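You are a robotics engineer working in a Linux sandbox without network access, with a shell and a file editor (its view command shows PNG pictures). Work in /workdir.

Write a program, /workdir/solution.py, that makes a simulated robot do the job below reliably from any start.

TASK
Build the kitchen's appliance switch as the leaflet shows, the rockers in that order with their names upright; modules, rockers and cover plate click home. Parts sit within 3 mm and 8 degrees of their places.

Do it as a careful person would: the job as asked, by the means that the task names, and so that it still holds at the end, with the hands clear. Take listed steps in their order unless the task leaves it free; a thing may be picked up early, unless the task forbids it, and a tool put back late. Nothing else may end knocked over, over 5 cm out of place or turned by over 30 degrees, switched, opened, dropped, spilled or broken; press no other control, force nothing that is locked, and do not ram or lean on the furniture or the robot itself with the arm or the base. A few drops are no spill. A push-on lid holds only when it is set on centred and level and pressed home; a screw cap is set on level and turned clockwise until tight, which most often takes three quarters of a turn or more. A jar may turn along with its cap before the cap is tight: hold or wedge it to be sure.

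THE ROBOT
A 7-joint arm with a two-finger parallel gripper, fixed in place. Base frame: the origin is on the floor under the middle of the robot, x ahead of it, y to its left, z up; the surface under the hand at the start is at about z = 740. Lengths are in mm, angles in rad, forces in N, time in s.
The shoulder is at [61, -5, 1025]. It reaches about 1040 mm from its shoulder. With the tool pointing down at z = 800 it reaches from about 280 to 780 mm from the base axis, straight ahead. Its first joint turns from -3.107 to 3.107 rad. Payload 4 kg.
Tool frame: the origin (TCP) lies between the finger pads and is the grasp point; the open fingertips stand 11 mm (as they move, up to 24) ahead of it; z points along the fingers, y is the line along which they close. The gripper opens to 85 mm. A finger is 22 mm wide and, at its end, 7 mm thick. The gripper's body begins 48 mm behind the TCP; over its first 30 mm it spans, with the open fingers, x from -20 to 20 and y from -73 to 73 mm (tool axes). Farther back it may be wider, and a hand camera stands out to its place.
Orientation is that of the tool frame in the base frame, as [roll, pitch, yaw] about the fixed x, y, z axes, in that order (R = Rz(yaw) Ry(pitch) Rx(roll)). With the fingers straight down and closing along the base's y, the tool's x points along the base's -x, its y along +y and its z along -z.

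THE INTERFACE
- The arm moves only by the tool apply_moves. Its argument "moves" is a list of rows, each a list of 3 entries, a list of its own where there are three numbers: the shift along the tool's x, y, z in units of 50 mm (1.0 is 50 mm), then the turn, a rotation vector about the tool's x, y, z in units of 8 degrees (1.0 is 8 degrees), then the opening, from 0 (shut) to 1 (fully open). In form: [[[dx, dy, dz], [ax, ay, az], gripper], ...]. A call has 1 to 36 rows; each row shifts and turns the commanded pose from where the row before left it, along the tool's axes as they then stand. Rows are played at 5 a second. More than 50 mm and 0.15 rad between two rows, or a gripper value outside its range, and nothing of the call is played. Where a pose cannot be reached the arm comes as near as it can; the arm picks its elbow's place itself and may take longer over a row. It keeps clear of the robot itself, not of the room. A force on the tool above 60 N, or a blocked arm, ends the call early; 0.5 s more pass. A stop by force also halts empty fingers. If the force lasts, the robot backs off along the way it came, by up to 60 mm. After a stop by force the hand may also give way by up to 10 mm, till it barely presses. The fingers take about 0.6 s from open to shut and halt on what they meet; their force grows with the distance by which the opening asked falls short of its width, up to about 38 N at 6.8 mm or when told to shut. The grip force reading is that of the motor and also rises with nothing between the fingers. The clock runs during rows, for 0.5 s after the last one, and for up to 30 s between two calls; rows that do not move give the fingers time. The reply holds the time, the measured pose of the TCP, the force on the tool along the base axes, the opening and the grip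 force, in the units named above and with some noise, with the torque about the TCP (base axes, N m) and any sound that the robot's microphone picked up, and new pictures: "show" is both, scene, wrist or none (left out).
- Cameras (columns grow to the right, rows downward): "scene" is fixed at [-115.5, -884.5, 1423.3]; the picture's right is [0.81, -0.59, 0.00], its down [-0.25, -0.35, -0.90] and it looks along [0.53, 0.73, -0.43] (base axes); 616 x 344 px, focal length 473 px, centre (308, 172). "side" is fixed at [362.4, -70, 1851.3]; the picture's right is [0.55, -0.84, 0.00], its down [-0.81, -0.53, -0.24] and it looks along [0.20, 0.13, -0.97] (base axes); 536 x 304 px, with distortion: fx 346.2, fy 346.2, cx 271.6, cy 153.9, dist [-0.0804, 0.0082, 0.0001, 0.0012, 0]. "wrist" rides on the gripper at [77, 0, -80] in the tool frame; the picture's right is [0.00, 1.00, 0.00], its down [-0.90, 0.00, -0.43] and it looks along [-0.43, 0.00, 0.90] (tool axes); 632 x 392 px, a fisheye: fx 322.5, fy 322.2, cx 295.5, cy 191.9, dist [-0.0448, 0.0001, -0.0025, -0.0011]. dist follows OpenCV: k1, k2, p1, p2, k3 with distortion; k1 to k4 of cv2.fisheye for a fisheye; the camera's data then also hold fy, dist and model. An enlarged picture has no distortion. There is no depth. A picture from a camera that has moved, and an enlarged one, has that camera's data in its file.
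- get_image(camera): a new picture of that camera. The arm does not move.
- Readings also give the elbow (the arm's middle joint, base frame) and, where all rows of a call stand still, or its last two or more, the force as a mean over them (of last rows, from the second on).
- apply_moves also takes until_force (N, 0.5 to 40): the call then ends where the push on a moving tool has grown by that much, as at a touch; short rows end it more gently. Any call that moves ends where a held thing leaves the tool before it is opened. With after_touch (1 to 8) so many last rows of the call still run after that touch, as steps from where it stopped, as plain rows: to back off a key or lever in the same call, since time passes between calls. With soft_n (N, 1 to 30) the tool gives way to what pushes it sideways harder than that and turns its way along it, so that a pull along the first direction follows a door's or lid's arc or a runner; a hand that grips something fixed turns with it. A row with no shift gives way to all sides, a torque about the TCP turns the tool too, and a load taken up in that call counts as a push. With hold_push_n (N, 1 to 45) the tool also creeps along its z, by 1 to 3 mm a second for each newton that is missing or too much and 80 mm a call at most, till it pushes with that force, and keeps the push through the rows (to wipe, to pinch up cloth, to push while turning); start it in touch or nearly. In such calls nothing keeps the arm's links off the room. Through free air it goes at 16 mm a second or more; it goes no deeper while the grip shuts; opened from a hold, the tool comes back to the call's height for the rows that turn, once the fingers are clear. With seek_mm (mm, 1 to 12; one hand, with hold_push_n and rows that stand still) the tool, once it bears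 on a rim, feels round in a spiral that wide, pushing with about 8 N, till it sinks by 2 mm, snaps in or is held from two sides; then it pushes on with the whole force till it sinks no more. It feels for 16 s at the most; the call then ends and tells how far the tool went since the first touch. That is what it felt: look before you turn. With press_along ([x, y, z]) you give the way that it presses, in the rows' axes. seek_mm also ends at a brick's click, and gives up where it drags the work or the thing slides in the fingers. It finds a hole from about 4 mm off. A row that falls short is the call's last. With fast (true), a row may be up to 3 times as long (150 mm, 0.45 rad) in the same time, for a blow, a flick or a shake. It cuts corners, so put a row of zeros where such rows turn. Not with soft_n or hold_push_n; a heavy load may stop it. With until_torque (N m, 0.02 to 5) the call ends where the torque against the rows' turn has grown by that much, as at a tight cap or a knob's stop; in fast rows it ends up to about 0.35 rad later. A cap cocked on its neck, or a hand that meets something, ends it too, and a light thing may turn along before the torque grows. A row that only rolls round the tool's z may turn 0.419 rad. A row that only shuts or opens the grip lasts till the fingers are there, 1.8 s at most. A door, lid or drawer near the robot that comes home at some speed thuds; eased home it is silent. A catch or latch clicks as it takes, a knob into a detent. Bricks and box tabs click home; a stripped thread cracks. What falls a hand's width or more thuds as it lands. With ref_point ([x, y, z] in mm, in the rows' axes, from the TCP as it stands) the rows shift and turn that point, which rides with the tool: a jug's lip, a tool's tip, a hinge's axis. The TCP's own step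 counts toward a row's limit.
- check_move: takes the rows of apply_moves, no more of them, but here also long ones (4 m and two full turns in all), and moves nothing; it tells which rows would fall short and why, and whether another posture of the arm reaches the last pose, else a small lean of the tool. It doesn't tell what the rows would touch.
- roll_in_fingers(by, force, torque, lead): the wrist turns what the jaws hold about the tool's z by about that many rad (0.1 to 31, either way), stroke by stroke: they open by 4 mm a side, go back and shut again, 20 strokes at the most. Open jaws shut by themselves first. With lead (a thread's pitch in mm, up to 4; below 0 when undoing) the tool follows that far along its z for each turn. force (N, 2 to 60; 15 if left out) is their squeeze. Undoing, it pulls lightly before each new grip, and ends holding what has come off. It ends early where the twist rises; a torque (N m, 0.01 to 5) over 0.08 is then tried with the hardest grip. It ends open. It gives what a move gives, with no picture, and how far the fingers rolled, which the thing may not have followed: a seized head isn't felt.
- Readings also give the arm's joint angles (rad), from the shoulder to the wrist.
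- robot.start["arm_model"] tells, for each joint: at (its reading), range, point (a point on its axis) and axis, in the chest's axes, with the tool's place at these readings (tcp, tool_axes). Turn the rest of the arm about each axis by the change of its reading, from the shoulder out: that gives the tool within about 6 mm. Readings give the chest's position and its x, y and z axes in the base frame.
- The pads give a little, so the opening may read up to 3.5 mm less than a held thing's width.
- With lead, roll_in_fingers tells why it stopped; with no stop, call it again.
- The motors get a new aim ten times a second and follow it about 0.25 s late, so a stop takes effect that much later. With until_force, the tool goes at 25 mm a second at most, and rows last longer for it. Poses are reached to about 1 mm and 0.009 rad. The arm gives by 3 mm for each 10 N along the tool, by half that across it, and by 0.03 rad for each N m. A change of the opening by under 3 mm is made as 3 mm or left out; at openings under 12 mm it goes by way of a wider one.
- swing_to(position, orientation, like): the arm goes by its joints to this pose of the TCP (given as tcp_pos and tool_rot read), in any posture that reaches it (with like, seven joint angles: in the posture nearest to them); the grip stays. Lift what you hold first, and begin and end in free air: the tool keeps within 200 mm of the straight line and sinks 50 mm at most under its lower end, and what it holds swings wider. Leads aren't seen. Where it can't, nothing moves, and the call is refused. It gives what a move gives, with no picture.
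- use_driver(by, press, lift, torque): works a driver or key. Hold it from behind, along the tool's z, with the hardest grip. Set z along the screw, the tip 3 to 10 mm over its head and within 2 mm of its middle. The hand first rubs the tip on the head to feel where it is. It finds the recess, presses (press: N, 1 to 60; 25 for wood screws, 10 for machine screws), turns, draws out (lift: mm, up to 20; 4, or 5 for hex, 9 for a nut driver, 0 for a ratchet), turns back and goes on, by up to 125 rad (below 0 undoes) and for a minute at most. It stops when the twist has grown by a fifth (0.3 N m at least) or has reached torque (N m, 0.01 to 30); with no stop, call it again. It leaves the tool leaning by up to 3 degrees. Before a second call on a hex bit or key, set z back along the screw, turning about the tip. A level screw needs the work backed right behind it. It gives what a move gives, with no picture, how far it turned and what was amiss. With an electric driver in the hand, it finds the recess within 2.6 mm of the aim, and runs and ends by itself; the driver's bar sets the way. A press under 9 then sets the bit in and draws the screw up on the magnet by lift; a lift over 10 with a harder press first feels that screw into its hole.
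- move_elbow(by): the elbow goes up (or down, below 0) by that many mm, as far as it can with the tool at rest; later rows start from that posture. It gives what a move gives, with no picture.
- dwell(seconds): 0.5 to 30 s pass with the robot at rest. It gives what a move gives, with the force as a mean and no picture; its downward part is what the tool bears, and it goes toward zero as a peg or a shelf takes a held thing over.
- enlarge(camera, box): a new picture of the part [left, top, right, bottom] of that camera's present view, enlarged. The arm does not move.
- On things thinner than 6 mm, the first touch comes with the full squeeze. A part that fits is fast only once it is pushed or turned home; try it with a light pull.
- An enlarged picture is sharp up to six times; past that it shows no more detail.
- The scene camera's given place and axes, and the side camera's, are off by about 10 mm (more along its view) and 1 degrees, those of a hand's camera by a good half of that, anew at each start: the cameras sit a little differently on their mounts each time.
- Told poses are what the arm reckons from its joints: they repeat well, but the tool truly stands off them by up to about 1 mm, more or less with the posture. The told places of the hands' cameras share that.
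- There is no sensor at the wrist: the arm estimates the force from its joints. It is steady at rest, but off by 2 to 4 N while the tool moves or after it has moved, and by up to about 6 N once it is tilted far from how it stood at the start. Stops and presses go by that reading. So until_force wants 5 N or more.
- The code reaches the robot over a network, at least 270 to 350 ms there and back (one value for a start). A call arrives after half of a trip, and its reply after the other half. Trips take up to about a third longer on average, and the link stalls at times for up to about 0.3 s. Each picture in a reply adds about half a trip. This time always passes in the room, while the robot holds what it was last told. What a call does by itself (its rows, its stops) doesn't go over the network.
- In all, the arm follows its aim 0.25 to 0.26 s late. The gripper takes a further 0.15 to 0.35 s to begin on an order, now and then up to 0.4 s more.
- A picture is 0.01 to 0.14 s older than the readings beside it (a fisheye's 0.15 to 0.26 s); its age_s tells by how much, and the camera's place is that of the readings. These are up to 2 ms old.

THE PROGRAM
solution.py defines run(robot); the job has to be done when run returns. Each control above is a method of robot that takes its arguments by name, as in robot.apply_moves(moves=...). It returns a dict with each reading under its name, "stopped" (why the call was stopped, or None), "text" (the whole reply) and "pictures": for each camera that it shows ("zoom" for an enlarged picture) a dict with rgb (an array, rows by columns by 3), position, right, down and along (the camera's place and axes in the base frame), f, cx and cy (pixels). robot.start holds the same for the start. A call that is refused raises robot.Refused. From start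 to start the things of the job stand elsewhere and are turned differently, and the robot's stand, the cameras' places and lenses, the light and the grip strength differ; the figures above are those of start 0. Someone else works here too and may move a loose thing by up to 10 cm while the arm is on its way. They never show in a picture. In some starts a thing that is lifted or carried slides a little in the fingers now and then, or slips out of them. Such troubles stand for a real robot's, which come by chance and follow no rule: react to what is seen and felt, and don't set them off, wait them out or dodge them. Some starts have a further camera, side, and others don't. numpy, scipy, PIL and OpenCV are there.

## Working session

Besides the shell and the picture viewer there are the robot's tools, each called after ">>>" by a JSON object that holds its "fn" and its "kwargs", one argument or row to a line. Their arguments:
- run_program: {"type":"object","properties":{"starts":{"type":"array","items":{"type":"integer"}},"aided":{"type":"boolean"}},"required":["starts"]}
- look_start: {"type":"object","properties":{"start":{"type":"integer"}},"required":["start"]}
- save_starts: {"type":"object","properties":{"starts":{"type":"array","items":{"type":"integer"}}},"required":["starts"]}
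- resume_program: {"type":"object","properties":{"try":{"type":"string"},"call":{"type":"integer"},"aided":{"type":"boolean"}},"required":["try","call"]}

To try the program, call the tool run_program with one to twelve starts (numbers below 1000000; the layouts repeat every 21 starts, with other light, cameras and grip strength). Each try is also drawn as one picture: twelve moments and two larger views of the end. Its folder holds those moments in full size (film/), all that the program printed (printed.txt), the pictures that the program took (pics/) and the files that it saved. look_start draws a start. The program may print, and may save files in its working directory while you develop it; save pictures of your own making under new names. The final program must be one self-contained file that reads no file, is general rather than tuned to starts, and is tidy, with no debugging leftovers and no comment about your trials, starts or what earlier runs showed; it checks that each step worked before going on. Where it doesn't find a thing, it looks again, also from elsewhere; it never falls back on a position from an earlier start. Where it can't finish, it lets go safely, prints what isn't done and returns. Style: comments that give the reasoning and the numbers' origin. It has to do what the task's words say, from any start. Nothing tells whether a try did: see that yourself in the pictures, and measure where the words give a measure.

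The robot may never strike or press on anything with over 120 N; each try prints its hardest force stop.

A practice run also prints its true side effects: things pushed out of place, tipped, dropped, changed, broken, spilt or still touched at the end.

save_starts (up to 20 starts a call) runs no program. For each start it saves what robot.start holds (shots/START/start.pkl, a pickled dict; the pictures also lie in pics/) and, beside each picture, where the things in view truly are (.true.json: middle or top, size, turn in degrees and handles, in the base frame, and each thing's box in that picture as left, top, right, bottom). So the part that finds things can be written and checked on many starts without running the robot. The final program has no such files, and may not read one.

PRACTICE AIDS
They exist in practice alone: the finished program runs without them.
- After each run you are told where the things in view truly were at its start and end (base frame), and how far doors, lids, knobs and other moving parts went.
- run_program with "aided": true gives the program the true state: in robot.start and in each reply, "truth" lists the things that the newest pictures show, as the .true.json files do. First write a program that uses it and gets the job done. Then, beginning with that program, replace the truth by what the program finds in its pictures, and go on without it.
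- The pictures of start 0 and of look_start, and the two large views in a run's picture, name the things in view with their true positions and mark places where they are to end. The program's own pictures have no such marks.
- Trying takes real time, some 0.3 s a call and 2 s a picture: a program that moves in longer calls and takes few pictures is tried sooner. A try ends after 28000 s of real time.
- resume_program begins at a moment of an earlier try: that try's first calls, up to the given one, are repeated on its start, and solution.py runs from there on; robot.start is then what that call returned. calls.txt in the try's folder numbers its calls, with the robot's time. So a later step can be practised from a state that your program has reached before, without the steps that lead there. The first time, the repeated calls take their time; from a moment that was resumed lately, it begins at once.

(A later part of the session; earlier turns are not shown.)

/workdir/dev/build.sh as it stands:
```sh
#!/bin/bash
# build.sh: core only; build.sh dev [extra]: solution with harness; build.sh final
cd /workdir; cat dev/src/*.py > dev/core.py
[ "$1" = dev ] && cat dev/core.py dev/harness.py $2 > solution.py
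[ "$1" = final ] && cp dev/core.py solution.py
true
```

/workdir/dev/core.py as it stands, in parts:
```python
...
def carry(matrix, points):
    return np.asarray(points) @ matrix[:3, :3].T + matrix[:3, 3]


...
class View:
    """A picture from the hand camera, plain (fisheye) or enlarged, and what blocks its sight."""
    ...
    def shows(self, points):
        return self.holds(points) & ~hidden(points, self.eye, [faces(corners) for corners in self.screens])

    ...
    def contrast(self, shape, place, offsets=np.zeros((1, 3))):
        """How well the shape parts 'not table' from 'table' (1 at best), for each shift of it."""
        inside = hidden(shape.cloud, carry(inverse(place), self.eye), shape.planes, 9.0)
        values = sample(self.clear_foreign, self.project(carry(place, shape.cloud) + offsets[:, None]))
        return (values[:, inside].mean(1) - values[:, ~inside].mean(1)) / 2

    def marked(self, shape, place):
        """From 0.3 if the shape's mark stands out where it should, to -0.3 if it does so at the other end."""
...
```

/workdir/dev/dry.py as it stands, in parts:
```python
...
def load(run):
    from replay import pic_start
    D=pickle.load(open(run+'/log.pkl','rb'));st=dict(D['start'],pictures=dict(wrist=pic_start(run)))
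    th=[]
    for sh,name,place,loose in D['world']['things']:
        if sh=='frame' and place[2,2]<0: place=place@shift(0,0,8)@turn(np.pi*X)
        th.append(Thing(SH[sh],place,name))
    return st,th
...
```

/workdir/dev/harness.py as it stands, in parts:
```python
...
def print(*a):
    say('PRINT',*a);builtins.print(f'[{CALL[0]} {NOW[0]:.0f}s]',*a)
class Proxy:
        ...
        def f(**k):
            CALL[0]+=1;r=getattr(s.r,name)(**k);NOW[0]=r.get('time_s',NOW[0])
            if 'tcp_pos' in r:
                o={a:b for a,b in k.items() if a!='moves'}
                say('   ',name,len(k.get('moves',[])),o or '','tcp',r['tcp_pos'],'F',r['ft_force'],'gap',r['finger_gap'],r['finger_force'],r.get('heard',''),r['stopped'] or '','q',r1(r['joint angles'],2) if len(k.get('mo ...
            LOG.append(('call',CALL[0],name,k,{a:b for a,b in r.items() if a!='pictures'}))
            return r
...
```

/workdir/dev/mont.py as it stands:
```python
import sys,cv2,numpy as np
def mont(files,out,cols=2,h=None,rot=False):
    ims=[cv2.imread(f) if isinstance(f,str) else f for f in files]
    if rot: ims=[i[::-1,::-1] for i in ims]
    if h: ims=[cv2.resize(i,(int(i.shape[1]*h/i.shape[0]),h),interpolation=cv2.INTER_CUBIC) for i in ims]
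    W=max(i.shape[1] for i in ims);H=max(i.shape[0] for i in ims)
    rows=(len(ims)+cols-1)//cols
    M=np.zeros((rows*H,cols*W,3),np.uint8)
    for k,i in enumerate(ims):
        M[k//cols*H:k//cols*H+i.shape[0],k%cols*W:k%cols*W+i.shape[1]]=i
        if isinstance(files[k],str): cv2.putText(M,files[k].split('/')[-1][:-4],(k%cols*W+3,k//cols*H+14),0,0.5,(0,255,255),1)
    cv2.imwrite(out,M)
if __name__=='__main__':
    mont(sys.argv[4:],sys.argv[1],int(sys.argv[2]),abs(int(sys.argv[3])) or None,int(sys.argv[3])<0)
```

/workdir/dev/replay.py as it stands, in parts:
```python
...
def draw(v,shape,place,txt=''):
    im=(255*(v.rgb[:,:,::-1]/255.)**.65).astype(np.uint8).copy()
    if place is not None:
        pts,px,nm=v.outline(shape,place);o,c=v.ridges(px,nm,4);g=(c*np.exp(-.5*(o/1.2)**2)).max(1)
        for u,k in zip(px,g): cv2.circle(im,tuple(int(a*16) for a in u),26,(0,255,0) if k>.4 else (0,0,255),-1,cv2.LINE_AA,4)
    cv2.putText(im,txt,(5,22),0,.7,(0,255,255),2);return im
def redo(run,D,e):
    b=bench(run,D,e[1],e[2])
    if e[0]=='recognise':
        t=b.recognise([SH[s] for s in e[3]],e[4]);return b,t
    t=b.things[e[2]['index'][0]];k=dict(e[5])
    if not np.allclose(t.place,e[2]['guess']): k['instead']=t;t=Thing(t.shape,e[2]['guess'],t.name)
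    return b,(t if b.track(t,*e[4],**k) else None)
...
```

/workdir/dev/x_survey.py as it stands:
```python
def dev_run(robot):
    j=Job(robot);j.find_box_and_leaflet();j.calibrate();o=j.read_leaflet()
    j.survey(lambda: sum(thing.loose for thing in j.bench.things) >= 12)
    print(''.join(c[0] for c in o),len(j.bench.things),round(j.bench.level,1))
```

```bash
cd /workdir; cut -c1-230 runs/008_start1/dev.txt | tail -62
```

```text
[ 41   88.8] recognise ['module', 'rocker'] [462.0, 79.0] -> module [455.8, 73.6, 751.7, 1.2, -86.3, 39.1] 0.72 2.64
[ 42   88.8] recognise ['module', 'rocker'] [484.0, 161.0] -> module [477.4, 156.0, 752.0, 0.8, -86.4, 35.8] 0.77 2.82
[ 42   88.8] scan 12 -> 14 5.7
[ 42   88.8] > mount ['frame', 'box']
[ 42   88.8] relocation frame ('cost', np.float64(1.22), 'w', 28.4, 'lean', 20) 0.4
[ 42   88.8] > take ['frame']
[ 43  100.4]     apply_moves 12  tcp [813.3, -1.4, 828.5] F [-0.8, -0.7, 2.1] gap 42.4 0.0   q [0.04, 1.02, 0.09, 0.96, -0.06, 0.81, -0.05]
[ 44  100.4] scan 14 -> 14 0.24
[ 45  100.4] track frame True moved [-1.54, 2.02, 0.52] [0.1, -0.1, -0.1] 0.69 0.42
[ 46  104.0]     apply_moves 2  tcp [815.4, -0.0, 813.9] F [-0.5, -0.7, 1.6] gap 42.4 0.0   q 
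[ 47  106.8]     apply_moves 10 {'until_force': 8} tcp [815.0, 1.0, 768.6] F [0.0, -0.3, 1.5] gap 42.4 0.1   q [0.04, 1.1, 0.08, 0.98, -0.06, 0.71, -0.05]
[ 48  108.9]     apply_moves 1  tcp [815.0, 1.0, 768.7] F [0.0, -0.3, 1.5] gap 28.5 47.8   q 
[ 49  110.2]     apply_moves 2  tcp [814.7, 0.9, 793.8] F [-0.5, -0.6, 1.1] gap 28.5 48.1   q 
[ 50  110.2] track frame True moved [-0.36, 1.49, -0.35] [0.2, 0.1, 0.1] 0.83 0.38
[ 50  110.2] > park []
[ 51  112.9]     apply_moves 5  tcp [675.0, -0.7, 794.2] F [-0.3, -0.8, 2.0] gap 28.5 48.0   q 
[ 52  112.9] track frame True moved [-0.44, 0.52, -0.1] [0.0, -0.1, 0.1] 0.8 0.52
[ 53  114.9]     apply_moves 1  tcp [675.7, -0.4, 780.9] F [0.0, -1.2, 1.8] gap 28.5 47.4   q 
[ 54  116.8]     apply_moves 5 {'until_force': 6} tcp [675.5, 0.4, 768.5] F [-0.9, 0.4, 5.0] gap 28.5 48.3   q 
[ 55  118.7]     apply_moves 1  tcp [675.2, -0.4, 768.3] F [-0.6, -0.5, 2.3] gap 41.9 0.0   q 
[ 56  120.1]     apply_moves 3  tcp [674.5, -0.9, 827.4] F [-0.7, -0.4, 2.0] gap 41.9 0.0   q 
[ 56  120.1] > take ['frame']
[ 57  123.7]     apply_moves 13  tcp [680.3, 0.5, 821.5] F [-0.7, 0.8, 2.0] gap 64.0 0.1   q [-0.19, 0.98, -0.44, 1.09, 0.4, 1.14, 1.51]
[ 59  123.7] recognise ['frame', 'cover'] [978.0, -62.0] -> None None 0.56 4.45
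[ 60  123.7] recognise ['rocker'] [374.0, -314.0] -> None None 0.65 1.46
[ 60  123.7] scan 14 -> 14 6.16
[ 61  123.7] track frame True moved [-1.08, -0.31, 0.68] [0.0, 0.1, 0.1] 0.78 0.55
[ 62  133.5]     apply_moves 2  tcp [679.8, 2.0, 807.0] F [0.0, 1.1, 2.3] gap 64.0 0.1   q 
[ 63  136.1]     apply_moves 9 {'until_force': 8} tcp [679.5, 1.3, 762.3] F [0.2, 0.5, 1.7] gap 64.0 0.0   q [-0.19, 1.06, -0.42, 1.13, 0.42, 1.02, 1.49]
[ 64  138.1]     apply_moves 1  tcp [680.0, 1.6, 762.9] F [0.2, 0.6, 1.9] gap 49.9 47.3   q 
[ 65  139.2]     apply_moves 1  tcp [679.6, 1.8, 787.6] F [-0.2, -0.8, 0.3] gap 49.9 48.2   q 
[ 66  139.2] track frame True moved [0.35, 0.31, 0.76] [-0.1, -0.1, -0.1] 0.83 0.48
[ 66  139.2] > set_in ['box']
[ 67  141.5]     move_elbow 0 {'by': 200} tcp [680.0, 1.9, 787.8] F [-0.3, -0.8, 0.8] gap 49.9 48.4   q 
[ 68  144.6]     apply_moves 11  tcp [599.8, 272.9, 832.6] F [-0.8, -0.6, 0.8] gap 49.9 48.3   q [0.33, 0.91, -0.28, 1.18, 0.25, 1.08, 0.95]
[ 69  144.6] track frame True moved [0.01, 0.35, 0.27] [-0.1, 0.0, -0.1] 0.79 0.53
[ 70  144.6] track box True moved [0.19, -0.04, 0.23] [-0.2, 0.2, -0.0] 0.92 0.41
[ 71  147.5]     apply_moves 1  tcp [600.1, 273.3, 828.2] F [-0.9, -0.9, 1.5] gap 49.9 47.6   q 
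[ 72  148.5]     apply_moves 1  tcp [599.5, 271.9, 828.1] F [-1.3, -0.9, 1.0] gap 49.9 47.3   q 
[ 73  149.6]     apply_moves 1 {'until_force': 8} tcp [599.4, 271.9, 824.5] F [-1.4, -0.8, 1.0] gap 49.9 47.8   q 
[ 74  151.9]     apply_moves 5 {'until_force': 9} tcp [599.8, 272.0, 814.6] F [0.1, -0.5, 2.0] gap 49.9 48.0  stopped in row 5: the force on the tool changed by as much as was asked; the commanded pose now lies on the row's line, 
[ 75  153.4]     apply_moves 1  tcp [599.8, 272.1, 814.6] F [0.3, -0.4, 1.2] gap 64.8 0.1   q 
[ 76  154.4]     apply_moves 1  tcp [599.5, 271.2, 836.0] F [-0.6, -0.7, 0.7] gap 64.8 0.0   q 
[ 76  154.4] > mount ['module', 'frame']
[ 76  154.4] relocation module ('cost', np.float64(1.71), 'w', 42.0, 'lean', 45) 0.19
[ 76  154.4] > take ['module']
[ 77  158.1]     apply_moves 13  tcp [484.7, 303.3, 824.2] F [-1.2, 0.0, 3.1] gap 64.8 0.0   q [-0.37, 1.06, -0.94, 1.82, -0.01, 0.41, 1.49]
[ 78  158.1] scan 14 -> 14 0.21
[ 79  158.1] track module True moved [0.83, 0.35, 3.27] [-0.3, 0.3, 0.0] 0.71 0.48
[ 80  161.0]     apply_moves 2  tcp [484.8, 300.5, 810.2] F [-0.4, 0.0, 3.4] gap 64.8 0.0   q 
[ 81  163.6]     apply_moves 9 {'until_force': 8} tcp [484.3, 300.9, 765.0] F [-1.7, -0.2, 2.9] gap 64.8 0.1   q [-0.35, 1.18, -0.88, 1.82, 0.04, 0.33, 1.53]
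[ 82  165.7]     apply_moves 1  tcp [484.3, 300.6, 765.1] F [-1.7, -0.4, 3.1] gap 42.9 48.5   q 
[ 83  166.7]     apply_moves 1  tcp [484.0, 301.5, 790.3] F [-1.5, -0.6, 2.5] gap 42.9 48.1   q 
[ 84  166.7] track module False moved [0.19, -0.35, 0.31] [0.1, -0.0, -0.1] 0.23 0.53
[ 84  166.7] PRINT Trying again: the module cannot be made out in the fingers.
[ 84  166.7] > free_hand []
[ 85  169.0]     apply_moves 2  tcp [484.1, 301.0, 830.6] F [-1.7, -0.5, 0.7] gap 42.9 47.7   q 
[ 85  169.0] > park []
[ 86  172.2]     move_elbow 0 {'by': 200} tcp [484.5, 301.2, 830.8] F [-2.5, -1.0, 1.7] gap 42.9 48.0   q 
[ 87  175.5]     apply_moves 12  tcp [477.5, 252.0, 803.2] F [0.8, -0.4, -0.1] gap 42.9 48.4   q [1.21, 1.11, 0.7, 1.3, -0.01, 1.28, 1.03]
[ 88  175.5] track module False moved [0.24, 0.12, -0.02] [0.1, -0.0, -0.0] 0.25 0.46
[ 88  175.5] PRINT Not done: the module cannot be made out in the fingers.
```

View /workdir/runs/008_start1/film.png

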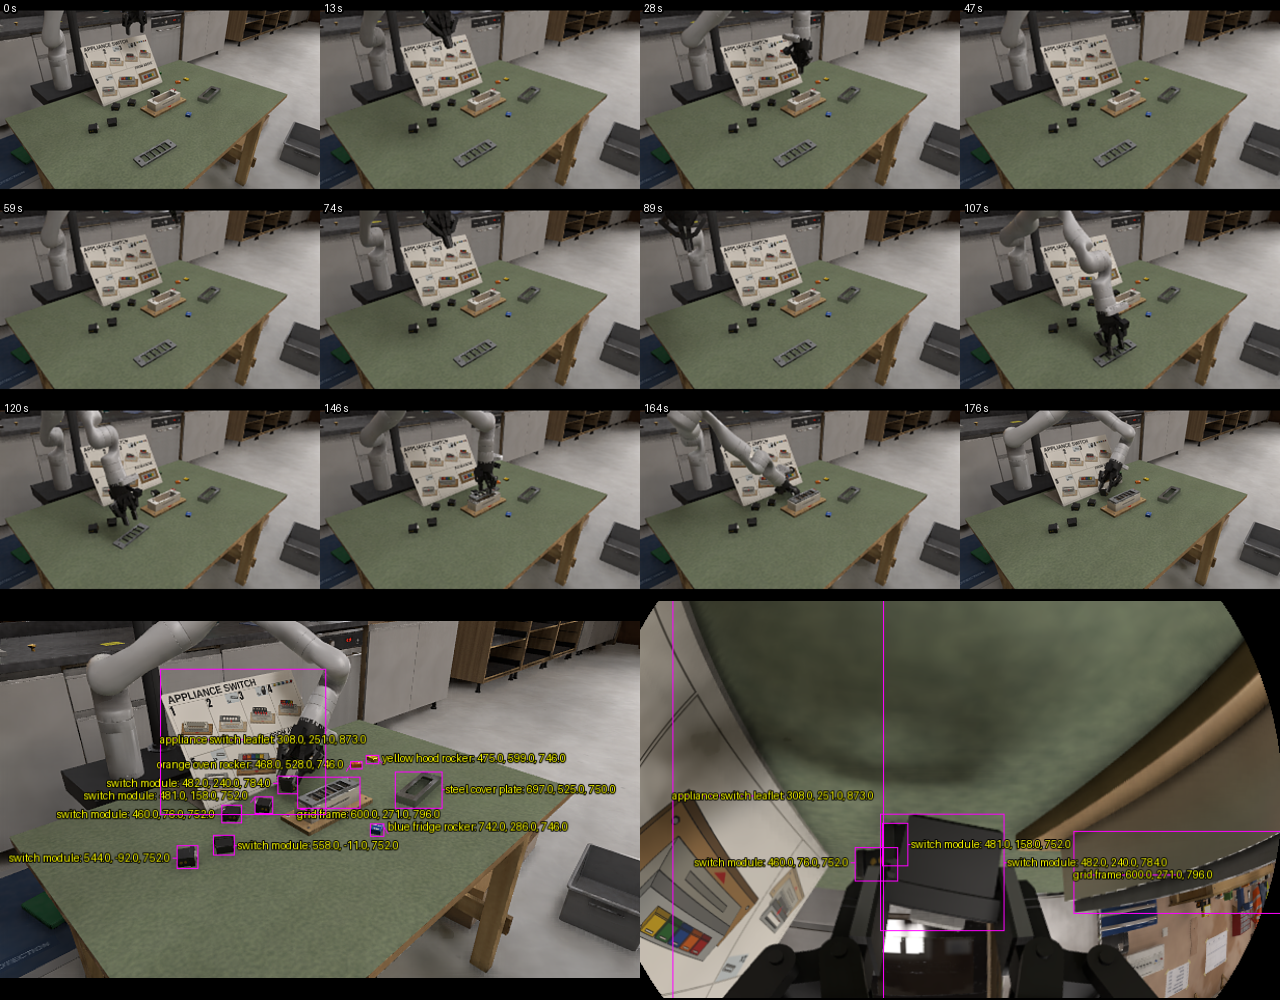

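```bash
cd /workdir; python3 - <<'E'
import sys;sys.path.insert(0,'dev')
from replay import *
run='runs/008_start1';D=pickle.load(open(run+'/log.pkl','rb'));ims=[]
for e in D['log']:
    if e[0]=='track' and e[1] in(79,84,88):
        b,t=redo(run,D,e);th=b.things[e[2]['index'][0]];ims.append(draw(b.last,th.shape,th.place,str(e[1])))
mont(ims,'dev/a.png',3,632)
E
```

```text
(no output)
```

View /workdir/dev/a.png

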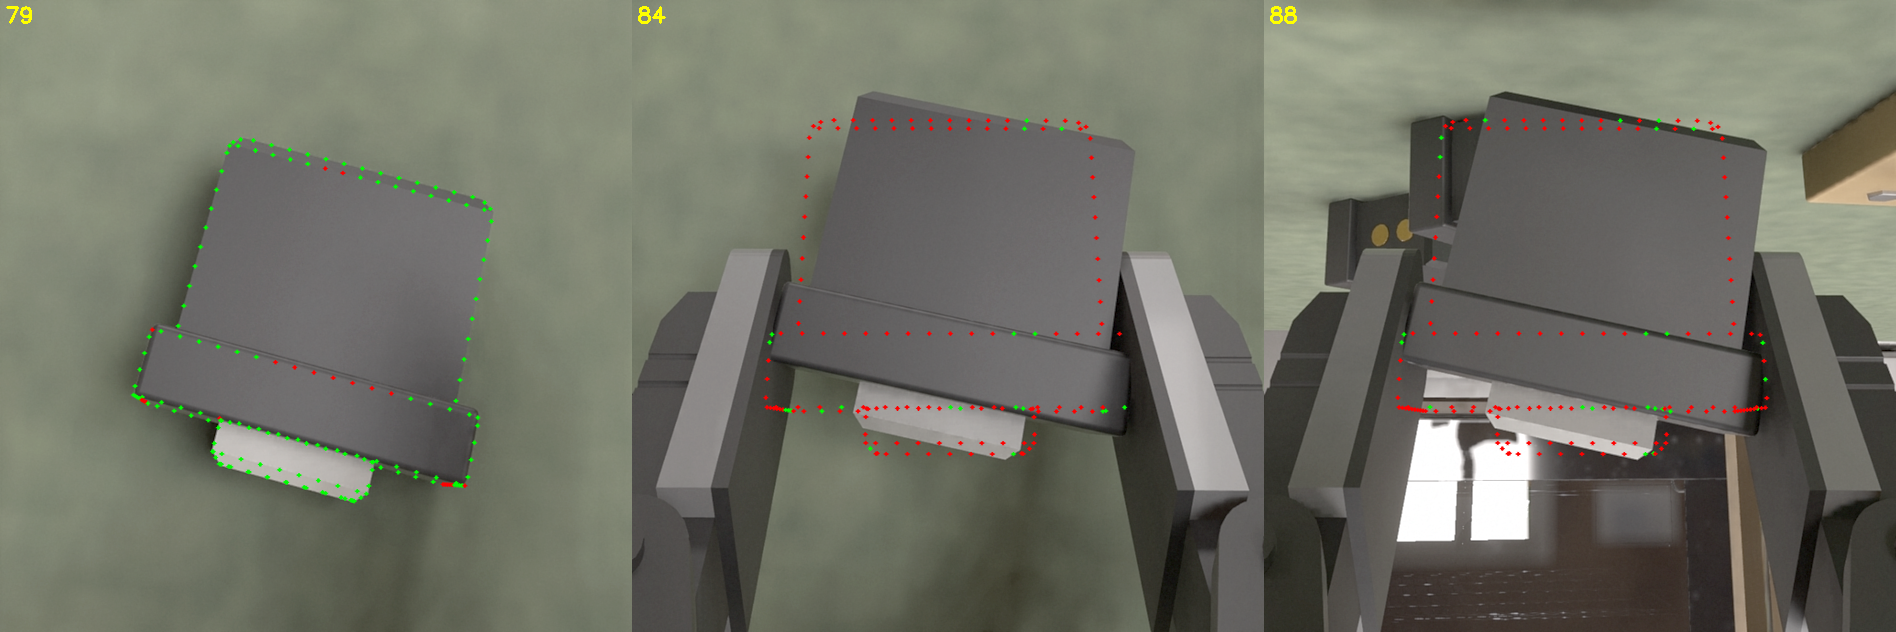

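```bash
cd /workdir; dev/build.sh dev dev/x_survey.py
```

```text
(no output)
```

>>> {"fn": "run_program", "kwargs": {
  "starts": [2,3,4,5,6,7,8,9,10,11]
}}

```text
start 2: the program ran to its end; ended at 101 s after 37 calls; force stops 0; side effects: none; picture: runs/009_start2/film.png
truly, at the start (base frame, mm): grid frame middle [95.0, -584.0, 744.0], turned 40.0 degrees; switch module middle [557.0, -602.0, 752.0], turned 28.0 degrees; switch module middle [416.0, -641.0, 752.0], turned 24.0 degrees; switch module middle [355.0, -576.0, 752.0], turned 40.0 degrees; switch module middle [535.0, -695.0, 752.0], turned 126.0 degrees; switch module middle [373.0, -510.0, 752.0], turned 21.0 degrees; red hob rocker middle [634.0, -137.0, 746.0], turned 173.0 degrees; orange oven rocker middle [457.0, -355.0, 746.0], turned -37.0 degrees; blue fridge rocker middle [613.0, -277.0, 746.0], turned 112.0 degrees; green washer rocker middle [696.0, -31.0, 746.0], turned 132.0 degrees; yellow hood rocker middle [646.0, -333.0, 746.0], turned 152.0 degrees; steel cover plate middle [753.0, -450.0, 750.0], turned 129.0 degrees; appliance switch leaflet middle [309.0, -294.0, 873.0], turned 48.0 degrees
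truly, at the end (base frame, mm): grid frame middle [95.0, -584.0, 744.0], turned 40.0 degrees; switch module middle [557.0, -602.0, 752.0], turned 28.0 degrees; switch module middle [416.0, -641.0, 752.0], turned 24.0 degrees; switch module middle [355.0, -576.0, 752.0], turned 40.0 degrees; switch module middle [535.0, -695.0, 752.0], turned 126.0 degrees; switch module middle [373.0, -510.0, 752.0], turned 21.0 degrees; red hob rocker middle [634.0, -137.0, 746.0], turned 173.0 degrees; orange oven rocker middle [457.0, -355.0, 746.0], turned -37.0 degrees; blue fridge rocker middle [613.0, -277.0, 746.0], turned 112.0 degrees; green washer rocker middle [696.0, -31.0, 746.0], turned 132.0 degrees; yellow hood rocker middle [646.0, -333.0, 746.0], turned 152.0 degrees; steel cover plate middle [753.0, -450.0, 750.0], turned 129.0 degrees
[37 99s] robgy 14 740.1
calls 37 t 99.3 cpu 51

start 3: the program ran to its end; ended at 119 s after 47 calls; force stops 0; side effects: none; picture: runs/009_start3/film.png
truly, at the start (base frame, mm): grid frame middle [465.0, 97.0, 744.0], turned -97.0 degrees; switch module middle [750.0, 482.0, 752.0], turned 137.0 degrees; switch module middle [694.0, 213.0, 752.0], turned -152.0 degrees; switch module middle [779.0, 147.0, 752.0], turned 166.0 degrees; switch module middle [607.0, 266.0, 752.0], turned 18.0 degrees; switch module middle [748.0, 14.0, 752.0], turned -157.0 degrees; red hob rocker middle [781.0, -204.0, 746.0], turned 124.0 degrees; orange oven rocker middle [693.0, -330.0, 746.0], turned -106.0 degrees; blue fridge rocker middle [732.0, -114.0, 746.0], turned -88.0 degrees; green washer rocker middle [636.0, -180.0, 746.0], turned 115.0 degrees; yellow hood rocker middle [498.0, -95.0, 746.0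], turned 49.0 degrees; steel cover plate middle [476.0, -210.0, 750.0], turned -5.0 degrees
truly, at the end (base frame, mm): grid frame middle [465.0, 97.0, 744.0], turned -97.0 degrees; switch module middle [750.0, 482.0, 752.0], turned 137.0 degrees; switch module middle [694.0, 213.0, 752.0], turned -152.0 degrees; switch module middle [779.0, 147.0, 752.0], turned 166.0 degrees; switch module middle [607.0, 266.0, 752.0], turned 18.0 degrees; switch module middle [748.0, 14.0, 752.0], turned -157.0 degrees; red hob rocker middle [781.0, -204.0, 746.0], turned 124.0 degrees; orange oven rocker middle [693.0, -330.0, 746.0], turned -106.0 degrees; blue fridge rocker middle [732.0, -114.0, 746.0], turned -88.0 degrees; green washer rocker middle [636.0, -180.0, 746.0], turned 115.0 degrees; yellow hood rocker middle [498.0, -95.0, 746.0], turned 49.0 degrees; steel cover plate middle [476.0, -210.0, 750.0], turned -5.0 degrees
[47 109s] robgy 14 739.6
calls 47 t 108.7 cpu 59

start 4: the program ran to its end; ended at 184 s after 69 calls; force stops 0; side effects: none; picture: runs/009_start4/film.png
truly, at the start (base frame, mm): grid frame middle [536.0, 223.0, 744.0], turned 12.0 degrees; switch module middle [746.0, 156.0, 752.0], turned 172.0 degrees; switch module middle [518.0, 320.0, 752.0], turned 11.0 degrees; switch module middle [506.0, 488.0, 752.0], turned 103.0 degrees; switch module middle [731.0, 351.0, 752.0], turned 74.0 degrees; switch module middle [619.0, 406.0, 752.0], turned 130.0 degrees; red hob rocker middle [759.0, 82.0, 746.0], turned -88.0 degrees; orange oven rocker middle [670.0, -110.0, 746.0], turned -139.0 degrees; blue fridge rocker middle [863.0, -296.0, 746.0], turned 86.0 degrees; green washer rocker middle [791.0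, -152.0, 746.0], turned -52.0 degrees; yellow hood rocker middle [751.0, -5.0, 746.0], turned -153.0 degrees; steel cover plate middle [440.0, 58.0, 750.0], turned 18.0 degrees
truly, at the end (base frame, mm): grid frame middle [536.0, 223.0, 744.0], turned 12.0 degrees; switch module middle [746.0, 156.0, 752.0], turned 172.0 degrees; switch module middle [518.0, 320.0, 752.0], turned 11.0 degrees; switch module middle [506.0, 488.0, 752.0], turned 103.0 degrees; switch module middle [731.0, 351.0, 752.0], turned 74.0 degrees; switch module middle [619.0, 406.0, 752.0], turned 130.0 degrees; red hob rocker middle [759.0, 82.0, 746.0], turned -88.0 degrees; orange oven rocker middle [670.0, -110.0, 746.0], turned -139.0 degrees; blue fridge rocker middle [863.0, -296.0, 746.0], turned 86.0 degrees; green washer rocker middle [791.0, -152.0, 746.0], turned -52.0 degrees; yellow hood rocker middle [751.0, -5.0, 746.0], turned -153.0 degrees; steel cover plate middle [440.0, 58.0, 750.0], turned 18.0 degrees
[69 175s] robgy 13 740.3
calls 69 t 174.8 cpu 96

start 5: the program ran to its end; ended at 107 s after 44 calls; force stops 0; side effects: none; picture: runs/009_start5/film.png
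truly, at the start (base frame, mm): grid frame middle [502.0, 234.0, 744.0], turned -137.0 degrees; switch module middle [516.0, 359.0, 752.0], turned 90.0 degrees; switch module middle [451.0, 78.0, 752.0], turned -121.0 degrees; switch module middle [822.0, 353.0, 752.0], turned -26.0 degrees; switch module middle [735.0, 127.0, 752.0], turned 45.0 degrees; switch module middle [684.0, 384.0, 752.0], turned -88.0 degrees; red hob rocker middle [679.0, -83.0, 746.0], turned -149.0 degrees; orange oven rocker middle [688.0, -160.0, 746.0], turned -87.0 degrees; blue fridge rocker middle [712.0, -286.0, 746.0], turned 152.0 degrees; green washer rocker middle [705.0, 44.0, 746.0], turned 148.0 degrees; yellow hood rocker middle [592.0, -158.0, 746.0], turned -180.0 degrees; steel cover plate middle [413.0, -106.0, 750.0], turned 99.0 degrees
truly, at the end (base frame, mm): grid frame middle [502.0, 234.0, 744.0], turned -137.0 degrees; switch module middle [516.0, 359.0, 752.0], turned 90.0 degrees; switch module middle [451.0, 78.0, 752.0], turned -121.0 degrees; switch module middle [822.0, 353.0, 752.0], turned -26.0 degrees; switch module middle [735.0, 127.0, 752.0], turned 45.0 degrees; switch module middle [684.0, 384.0, 752.0], turned -88.0 degrees; red hob rocker middle [679.0, -83.0, 746.0], turned -149.0 degrees; orange oven rocker middle [688.0, -160.0, 746.0], turned -87.0 degrees; blue fridge rocker middle [712.0, -286.0, 746.0], turned 152.0 degrees; green washer rocker middle [705.0, 44.0, 746.0], turned 148.0 degrees; yellow hood rocker middle [592.0, -158.0, 746.0], turned -180.0 degrees; steel cover plate middle [413.0, -106.0, 750.0], turned 99.0 degrees
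[44 105s] robgy 14 739.9
calls 44 t 105.2 cpu 45

start 6: the program ran to its end; ended at 146 s after 56 calls; force stops 0; side effects: none; picture: runs/009_start6/film.png
truly, at the start (base frame, mm): grid frame middle [485.0, 187.0, 744.0], turned 177.0 degrees; switch module middle [627.0, 425.0, 752.0], turned 172.0 degrees; switch module middle [943.0, 410.0, 752.0], turned 90.0 degrees; switch module middle [746.0, 226.0, 752.0], turned 163.0 degrees; switch module middle [562.0, 463.0, 752.0], turned 3.0 degrees; switch module middle [659.0, 362.0, 752.0], turned 85.0 degrees; red hob rocker middle [767.0, 97.0, 746.0], turned -92.0 degrees; orange oven rocker middle [490.0, 104.0, 746.0], turned 161.0 degrees; blue fridge rocker middle [945.0, -190.0, 746.0], turned 164.0 degrees; green washer rocker middle [767.0, -165.0, 746.0], turned -164.0 degrees; yellow hood rocker middle [733.0, -39.0, 746.0], turned -30.0 degrees; steel cover plate middle [603.0, -257.0, 750.0], turned -94.0 degrees
truly, at the end (base frame, mm): grid frame middle [485.0, 187.0, 744.0], turned 177.0 degrees; switch module middle [627.0, 425.0, 752.0], turned 172.0 degrees; switch module middle [943.0, 410.0, 752.0], turned 90.0 degrees; switch module middle [746.0, 226.0, 752.0], turned 163.0 degrees; switch module middle [562.0, 463.0, 752.0], turned 3.0 degrees; switch module middle [659.0, 362.0, 752.0], turned 85.0 degrees; red hob rocker middle [767.0, 97.0, 746.0], turned -92.0 degrees; orange oven rocker middle [490.0, 104.0, 746.0], turned 161.0 degrees; blue fridge rocker middle [945.0, -190.0, 746.0], turned 164.0 degrees; green washer rocker middle [767.0, -165.0, 746.0], turned -164.0 degrees; yellow hood rocker middle [733.0, -39.0, 746.0], turned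 -30.0 degrees; steel cover plate middle [603.0, -257.0, 750.0], turned -94.0 degrees
[56 135s] robgy 14 739.1
calls 56 t 135.0 cpu 67

start 7: the program ran to its end; ended at 133 s after 55 calls; force stops 0; side effects: none; picture: runs/009_start7/film.png
truly, at the start (base frame, mm): grid frame middle [609.0, 347.0, 744.0], turned 162.0 degrees; switch module middle [422.0, 497.0, 752.0], turned -180.0 degrees; switch module middle [699.0, 201.0, 752.0], turned 104.0 degrees; switch module middle [802.0, 468.0, 752.0], turned 121.0 degrees; switch module middle [602.0, 498.0, 752.0], turned -170.0 degrees; switch module middle [689.0, 108.0, 752.0], turned -140.0 degrees; red hob rocker middle [618.0, -105.0, 746.0], turned 73.0 degrees; orange oven rocker middle [695.0, -350.0, 746.0], turned 7.0 degrees; blue fridge rocker middle [639.0, -55.0, 746.0], turned -75.0 degrees; green washer rocker middle [613.0, -295.0, 746.0], turned 20.0 degrees; yellow hood rocker middle [503.0, -255.0, 746.0], turned 31.0 degrees; steel cover plate middle [424.0, -77.0, 750.0], turned -117.0 degrees
truly, at the end (base frame, mm): grid frame middle [609.0, 347.0, 744.0], turned 162.0 degrees; switch module middle [422.0, 497.0, 752.0], turned -180.0 degrees; switch module middle [699.0, 201.0, 752.0], turned 104.0 degrees; switch module middle [802.0, 468.0, 752.0], turned 121.0 degrees; switch module middle [602.0, 498.0, 752.0], turned -170.0 degrees; switch module middle [689.0, 108.0, 752.0], turned -140.0 degrees; red hob rocker middle [618.0, -105.0, 746.0], turned 73.0 degrees; orange oven rocker middle [695.0, -350.0, 746.0], turned 7.0 degrees; blue fridge rocker middle [639.0, -55.0, 746.0], turned -75.0 degrees; green washer rocker middle [613.0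, -295.0, 746.0], turned 20.0 degrees; yellow hood rocker middle [503.0, -255.0, 746.0], turned 31.0 degrees; steel cover plate middle [424.0, -77.0, 750.0], turned -117.0 degrees
[55 132s] robgy 13 740.4
calls 55 t 132.1 cpu 46

start 8: the program ran to its end; ended at 133 s after 53 calls; force stops 0; side effects: none; picture: runs/009_start8/film.png
truly, at the start (base frame, mm): grid frame middle [499.0, -534.0, 744.0], turned 161.0 degrees; switch module middle [503.0, -211.0, 752.0], turned -43.0 degrees; switch module middle [709.0, -293.0, 752.0], turned 161.0 degrees; switch module middle [639.0, -320.0, 752.0], turned 81.0 degrees; switch module middle [637.0, -391.0, 752.0], turned -84.0 degrees; switch module middle [541.0, -318.0, 752.0], turned 97.0 degrees; red hob rocker middle [472.0, 107.0, 746.0], turned 172.0 degrees; orange oven rocker middle [638.0, 26.0, 746.0], turned -169.0 degrees; blue fridge rocker middle [502.0, -23.0, 746.0], turned -56.0 degrees; green washer rocker middle [702.0, 219.0, 746.0], turned 61.0 degrees; yellow hood rocker middle [709.0, -46.0, 746.0], turned 141.0 degrees; steel cover plate middle [776.0, 92.0, 750.0], turned -47.0 degrees; appliance switch leaflet middle [316.0, -130.0, 873.0], turned 90.0 degrees
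truly, at the end (base frame, mm): grid frame middle [499.0, -534.0, 744.0], turned 161.0 degrees; switch module middle [503.0, -211.0, 752.0], turned -43.0 degrees; switch module middle [709.0, -293.0, 752.0], turned 161.0 degrees; switch module middle [639.0, -320.0, 752.0], turned 81.0 degrees; switch module middle [637.0, -391.0, 752.0], turned -84.0 degrees; switch module middle [541.0, -318.0, 752.0], turned 97.0 degrees; red hob rocker middle [472.0, 107.0, 746.0], turned 172.0 degrees; orange oven rocker middle [638.0, 26.0, 746.0], turned -169.0 degrees; blue fridge rocker middle [502.0, -23.0, 746.0], turned -56.0 degrees; green washer rocker middle [702.0, 219.0, 746.0], turned 61.0 degrees; yellow hood rocker middle [709.0, -46.0, 746.0], turned 141.0 degrees; steel cover plate middle [776.0, 92.0, 750.0], turned -47.0 degrees; appliance switch leaflet middle [316.0, -130.0, 873.0], turned 90.0 degrees
[53 116s] robgy 14 740.3
calls 53 t 116.5 cpu 59

start 9: the program ran to its end; ended at 102 s after 42 calls; force stops 0; side effects: none; picture: runs/009_start9/film.png
truly, at the start (base frame, mm): grid frame middle [431.0, 471.0, 744.0], turned 36.0 degrees; switch module middle [706.0, 594.0, 752.0], turned 108.0 degrees; switch module middle [599.0, 402.0, 752.0], turned 75.0 degrees; switch module middle [658.0, 292.0, 752.0], turned -25.0 degrees; switch module middle [332.0, 211.0, 752.0], turned -76.0 degrees; switch module middle [606.0, 503.0, 752.0], turned -101.0 degrees; red hob rocker middle [706.0, -10.0, 746.0], turned 155.0 degrees; orange oven rocker middle [558.0, -92.0, 746.0], turned 140.0 degrees; blue fridge rocker middle [690.0, -207.0, 746.0], turned -106.0 degrees; green washer rocker middle [467.0, 63.0, 746.0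], turned -29.0 degrees; yellow hood rocker middle [732.0, 141.0, 746.0], turned -149.0 degrees; steel cover plate middle [628.0, -233.0, 750.0], turned 90.0 degrees
truly, at the end (base frame, mm): grid frame middle [431.0, 471.0, 744.0], turned 36.0 degrees; switch module middle [706.0, 594.0, 752.0], turned 108.0 degrees; switch module middle [599.0, 402.0, 752.0], turned 75.0 degrees; switch module middle [658.0, 292.0, 752.0], turned -25.0 degrees; switch module middle [332.0, 211.0, 752.0], turned -76.0 degrees; switch module middle [606.0, 503.0, 752.0], turned -101.0 degrees; red hob rocker middle [706.0, -10.0, 746.0], turned 155.0 degrees; orange oven rocker middle [558.0, -92.0, 746.0], turned 140.0 degrees; blue fridge rocker middle [690.0, -207.0, 746.0], turned -106.0 degrees; green washer rocker middle [467.0, 63.0, 746.0], turned -29.0 degrees; yellow hood rocker middle [732.0, 141.0, 746.0], turned -149.0 degrees; steel cover plate middle [628.0, -233.0, 750.0], turned 90.0 degrees
[42 100s] robgy 14 739.8
calls 42 t 100.4 cpu 45

start 10: the program ran to its end; ended at 165 s after 64 calls; force stops 0; side effects: none; picture: runs/009_start10/film.png
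truly, at the start (base frame, mm): grid frame middle [488.0, 97.0, 744.0], turned 26.0 degrees; switch module middle [681.0, 150.0, 752.0], turned 12.0 degrees; switch module middle [753.0, 189.0, 752.0], turned -72.0 degrees; switch module middle [682.0, 271.0, 752.0], turned 114.0 degrees; switch module middle [812.0, 323.0, 752.0], turned 48.0 degrees; switch module middle [770.0, 92.0, 752.0], turned -66.0 degrees; red hob rocker middle [616.0, -189.0, 746.0], turned -137.0 degrees; orange oven rocker middle [724.0, -205.0, 746.0], turned -105.0 degrees; blue fridge rocker middle [739.0, -131.0, 746.0], turned 153.0 degrees; green washer rocker middle [488.0, -65.0, 746.0], turned -56.0 degrees; yellow hood rocker middle [370.0, -168.0, 746.0], turned 141.0 degrees; steel cover plate middle [786.0, -382.0, 750.0], turned -171.0 degrees
truly, at the end (base frame, mm): grid frame middle [488.0, 97.0, 744.0], turned 26.0 degrees; switch module middle [681.0, 150.0, 752.0], turned 12.0 degrees; switch module middle [753.0, 189.0, 752.0], turned -72.0 degrees; switch module middle [682.0, 271.0, 752.0], turned 114.0 degrees; switch module middle [812.0, 323.0, 752.0], turned 48.0 degrees; switch module middle [770.0, 92.0, 752.0], turned -66.0 degrees; red hob rocker middle [616.0, -189.0, 746.0], turned -137.0 degrees; orange oven rocker middle [724.0, -205.0, 746.0], turned -105.0 degrees; blue fridge rocker middle [739.0, -131.0, 746.0], turned 153.0 degrees; green washer rocker middle [488.0, -65.0, 746.0], turned -56.0 degrees; yellow hood rocker middle [370.0, -168.0, 746.0], turned 141.0 degrees; steel cover plate middle [786.0, -382.0, 750.0], turned -171.0 degrees
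[64 164s] robgy 13 739.8
calls 64 t 164.3 cpu 71

start 11: the program ran to its end; ended at 114 s after 48 calls; force stops 0; side effects: none; picture: runs/009_start11/film.png
truly, at the start (base frame, mm): grid frame middle [484.0, 512.0, 744.0], turned -104.0 degrees; switch module middle [524.0, 349.0, 752.0], turned -48.0 degrees; switch module middle [472.0, 115.0, 752.0], turned 79.0 degrees; switch module middle [539.0, 188.0, 752.0], turned 1.0 degrees; switch module middle [700.0, 453.0, 752.0], turned 128.0 degrees; switch module middle [751.0, 560.0, 752.0], turned 159.0 degrees; red hob rocker middle [701.0, -89.0, 746.0], turned 88.0 degrees; orange oven rocker middle [415.0, -30.0, 746.0], turned 118.0 degrees; blue fridge rocker middle [790.0, -257.0, 746.0], turned -155.0 degrees; green washer rocker middle [534.0, 71.0, 746.0], turned -20.0 degrees; yellow hood rocker middle [639.0, -83.0, 746.0], turned 171.0 degrees; steel cover plate middle [585.0, -266.0, 750.0], turned 9.0 degrees
truly, at the end (base frame, mm): grid frame middle [484.0, 512.0, 744.0], turned -104.0 degrees; switch module middle [524.0, 349.0, 752.0], turned -48.0 degrees; switch module middle [472.0, 115.0, 752.0], turned 79.0 degrees; switch module middle [539.0, 188.0, 752.0], turned 1.0 degrees; switch module middle [700.0, 453.0, 752.0], turned 128.0 degrees; switch module middle [751.0, 560.0, 752.0], turned 159.0 degrees; red hob rocker middle [701.0, -89.0, 746.0], turned 88.0 degrees; orange oven rocker middle [415.0, -30.0, 746.0], turned 118.0 degrees; blue fridge rocker middle [790.0, -257.0, 746.0], turned -155.0 degrees; green washer rocker middle [534.0, 71.0, 746.0], turned -20.0 degrees; yellow hood rocker middle [639.0, -83.0, 746.0], turned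 171.0 degrees; steel cover plate middle [585.0, -266.0, 750.0], turned 9.0 degrees
[48 105s] robgy 14 740.1
calls 48 t 104.8 cpu 56
```

```bash
cd /workdir; ls runs/009_start4 runs/009_start4/film; for s in 4 7 10; do echo == $s; grep -v apply_moves runs/009_start$s/dev.txt | grep -E "None|scan" | cut -c1-150; python3 - <<E
import pickle,numpy as np
D=pickle.load(open('runs/009_start$s/log.pkl','rb'))
print([(n,p[:2,3].round().tolist()) for s,n,p,l in D['world']['things']])
E
done
```

```text
runs/009_start4:
calls.txt
dev.txt
film
film.png
log.pkl
pics
printed.txt
solution.py

runs/009_start4/film:
00_0s.png
01_13s.png
02_28s.png
03_41s.png
04_53s.png
05_68s.png
06_90s.png
07_111s.png
08_131s.png
09_147s.png
10_170s.png
11_184s.png
== 4
[  4    7.0] scan 0 -> 1 1.2
[ 15   33.0] scan 2 -> 2 0.27
[ 19   36.8] recognise ['frame', 'cover'] [570.0, 229.0] -> None None 0.67 3.02
[ 30   36.8] recognise ['module'] [452.0, 683.0] -> None None 0.69 1.65
[ 31   36.8] recognise ['module', 'rocker'] [462.0, 684.0, 750.0] -> None None 0.49 3.18
[ 32   36.8] recognise ['module'] [980.0, 679.0] -> None None 0.53 1.65
[ 33   36.8] recognise ['module', 'rocker'] [986.0, 678.0, 750.0] -> None None 0.61 3.44
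[ 33   36.8] scan 2 -> 12 35.04
[ 36   83.4] recognise ['frame', 'cover'] [566.0, 233.0] -> None None 0.66 4.95
[ 37   83.4] recognise ['frame', 'cover'] [1058.0, 396.0] -> None None 0.3 4.85
[ 37   83.4] scan 12 -> 12 10.09
[ 39  101.2] scan 12 -> 12 0.21
[ 42  104.3] recognise ['frame', 'cover'] [461.0, 68.0] -> None None 0.81 4.74
[ 44  104.3] recognise ['frame', 'cover'] [424.0, 679.0] -> None None 0.71 4.84
[ 45  104.3] recognise ['module', 'rocker'] [522.0, 678.0, 750.0] -> None None 0.48 3.58
[ 45  104.3] scan 12 -> 13 18.06
[ 47  126.6] scan 13 -> 13 0.23
[ 50  130.9] recognise ['frame', 'cover'] [460.0, 65.0] -> None None 0.88 4.62
[ 51  130.9] recognise ['module'] [654.0, -508.0] -> None None 0.22 1.86
[ 52  130.9] recognise ['module', 'rocker'] [494.0, -509.0] -> None None 0.19 3.29
[ 53  130.9] recognise ['module', 'rocker'] [590.0, -510.0] -> None None 0.28 3.35
[ 54  130.9] recognise ['rocker'] [711.0, -509.0] -> None None 0.47 1.48
[ 54  130.9] scan 13 -> 13 15.12
[ 56  150.7] scan 13 -> 13 0.24
[ 59  155.5] recognise ['module'] [514.0, 73.0] -> None None 0.25 1.79
[ 59  155.5] scan 13 -> 13 2.03
[ 61  160.7] scan 13 -> 13 0.23
[ 64  171.9] scan 13 -> 13 0.21
[ 67  174.8] recognise ['frame', 'cover'] [460.0, -552.0] -> None None 0.28 3.32
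[ 68  174.8] recognise ['frame', 'cover'] [699.0, -534.0] -> None None 0.66 3.31
[ 69  174.8] recognise ['module', 'rocker'] [666.0, -535.0, 750.0] -> None None 0.33 2.07
[ 69  174.8] scan 13 -> 13 8.98
[('box', [650.0, 80.0]), ('leaflet', [844.0, 115.0]), ('module', [753.0, 157.0]), ('yellow rocker', [751.0, -4.0]), ('orange rocker', [671.0, -109.0]), ('red rocker', [759.0, 83.0]), ('module', [730.0, 346.0]), ('module', [512.0, 321.0]), ('green rocker', [791.0, -151.0]), ('module', [624.0, 403.0]), ('blue rocker', [864.0, -295.0]), ('module', [508.0, 483.0]), ('frame', [538.0, 224.0])]
== 7
[  3    5.6] recognise ['box'] [607.0, 346.0] -> None None 0.26 0.81
[  3    5.6] scan 0 -> 0 1.05
[  7   11.2] recognise ['box'] [603.0, 353.0] -> None None 0.26 0.95
[  7   11.2] scan 0 -> 1 1.87
[ 18   38.4] scan 2 -> 2 0.22
[ 31   42.3] scan 2 -> 12 25.9
[ 33   77.8] scan 12 -> 12 0.23
[ 36   84.1] scan 12 -> 13 3.1
[ 39   90.6] recognise ['module'] [446.0, -23.0] -> None None 0.19 2.11
[ 39   90.6] scan 13 -> 13 2.36
[ 41   95.9] scan 13 -> 13 0.24
[ 44  100.4] recognise ['frame', 'cover'] [422.0, -82.0] -> None None 0.92 5.37
[ 44  100.4] scan 13 -> 13 5.94
[ 46  109.5] scan 13 -> 13 0.24
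[ 48  114.4] scan 13 -> 13 0.25
[ 50  117.5] scan 13 -> 13 0.24
[ 53  129.0] scan 13 -> 13 0.24
[ 55  132.1] scan 13 -> 13 0.24
[('box', [601.0, 79.0]), ('leaflet', [762.0, 119.0]), ('frame', [609.0, 346.0]), ('module', [695.0, 113.0]), ('module', [701.0, 194.0]), ('red rocker', [619.0, -106.0]), ('module', [806.0, 464.0]), ('module', [609.0, 499.0]), ('orange rocker', [696.0, -351.0]), ('green rocker', [614.0, -295.0]), ('module', [429.0, 497.0]), ('yellow rocker', [505.0, -255.0]), ('blue rocker', [637.0, -55.0])]
== 10
[  4    5.6] recognise ['box'] [787.0, -382.0] -> None None 0.27 0.9
[  4    5.6] scan 0 -> 1 2.07
[  6   11.6] scan 1 -> 1 0.21
[  8   14.8] scan 1 -> 1 0.15
[ 10   18.2] scan 1 -> 1 0.2
[ 22   44.5] scan 2 -> 2 0.28
[ 30   48.5] recognise ['frame', 'cover'] [953.0, -256.0] -> None None 0.46 4.04
[ 35   48.5] scan 2 -> 11 34.13
[ 37   92.1] scan 11 -> 11 0.35
[ 40   98.8] recognise ['module', 'rocker'] [558.0, 133.0] -> None None 0.51 3.49
[ 40   98.8] scan 11 -> 11 3.76
[ 45  105.9] recognise ['frame', 'cover'] [477.0, -608.0] -> None None 0.24 5.11
[ 46  105.9] recognise ['module'] [343.0, -607.0] -> None None 0.18 1.99
[ 47  105.9] recognise ['module'] [599.0, -608.0] -> None None 0.2 1.88
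[ 48  105.9] recognise ['rocker'] [653.0, -608.0] -> None None 0.3 1.56
[ 48  105.9] scan 11 -> 13 19.35
[ 50  131.0] scan 13 -> 13 0.27
[ 53  135.6] recognise ['cover'] [482.0, 574.0] -> None None 0.57 2.21
[ 53  135.6] scan 13 -> 13 2.53
[ 55  141.2] scan 13 -> 13 0.27
[ 57  146.3] scan 13 -> 13 0.24
[ 59  149.4] scan 13 -> 13 0.24
[ 62  160.8] scan 13 -> 13 0.49
[ 64  164.3] scan 13 -> 13 0.23
[('box', [650.0, -21.0]), ('leaflet', [841.0, 10.0]), ('cover', [786.0, -383.0]), ('module', [768.0, 98.0]), ('module', [675.0, 148.0]), ('module', [752.0, 195.0]), ('module', [686.0, 265.0]), ('module', [808.0, 318.0]), ('blue rocker', [739.0, -131.0]), ('orange rocker', [724.0, -205.0]), ('red rocker', [617.0, -189.0]), ('frame', [489.0, 97.0]), ('green rocker', [488.0, -65.0])]
```

```bash
cd /workdir; cat > dev/why.py <<'E'
"""why.py RUN:call ... : show best candidate of a recognise call with its scores"""
import sys;sys.path.insert(0,'dev')
from replay import *
ims=[]
for a in sys.argv[1:]:
    run,n=a.split(':');run='runs/'+run;n=int(n);D=pickle.load(open(run+'/log.pkl','rb'))
    for e in D['log']:
        if e[0]=='recognise' and e[1]==n:
            F=[];f0=View.fit
            def fit(s,shape,*x,**k):
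                r=f0(s,shape,*x,**k);F.append((r[1]+s.contrast(shape,r[0])[0]+s.marked(shape,r[0]),r[1],shape,r[0]));return r
            View.fit=fit;b,t=redo(run,D,e);View.fit=f0
            sc,sh,shape,place=max(F,key=lambda f:f[0]);v=b.last
            print(a,t and t.name,shape.name,'score',round(sc,2),'share',round(sh,2),'shown',v.shows(carry(place,shape.points)).mean().round(2),place[:3,3].round(),place[2,:3].round(2))
            ims.append(draw(v,shape,place,a[4:]))
mont(ims,'dev/a.png',3 if len(ims)<7 else 4,460)
E
python3 dev/why.py 009_start4:42 009_start4:50 009_start7:44 009_start4:19 009_start4:36 009_start4:44
```

```text
009_start4:42 None cover score 1.24 share 0.81 shown 0.7 [441.  59. 741.] [-0. -0.  1.]
009_start4:50 None cover score 1.32 share 0.88 shown 0.56 [440.  60. 741.] [0. 0. 1.]
009_start7:44 None cover score 1.47 share 0.92 shown 0.67 [425. -77. 741.] [-0.   -0.01  1.  ]
009_start4:19 None frame score 0.99 share 0.67 shown 0.82 [562. 230. 748.] [-0. -0. -1.]
009_start4:36 None frame score 0.98 share 0.63 shown 0.78 [560. 229. 740.] [ 0. -0.  1.]
009_start4:44 None frame score 0.74 share 0.65 shown 0.53 [422. 696. 765.] [-0. -1.  0.]
```

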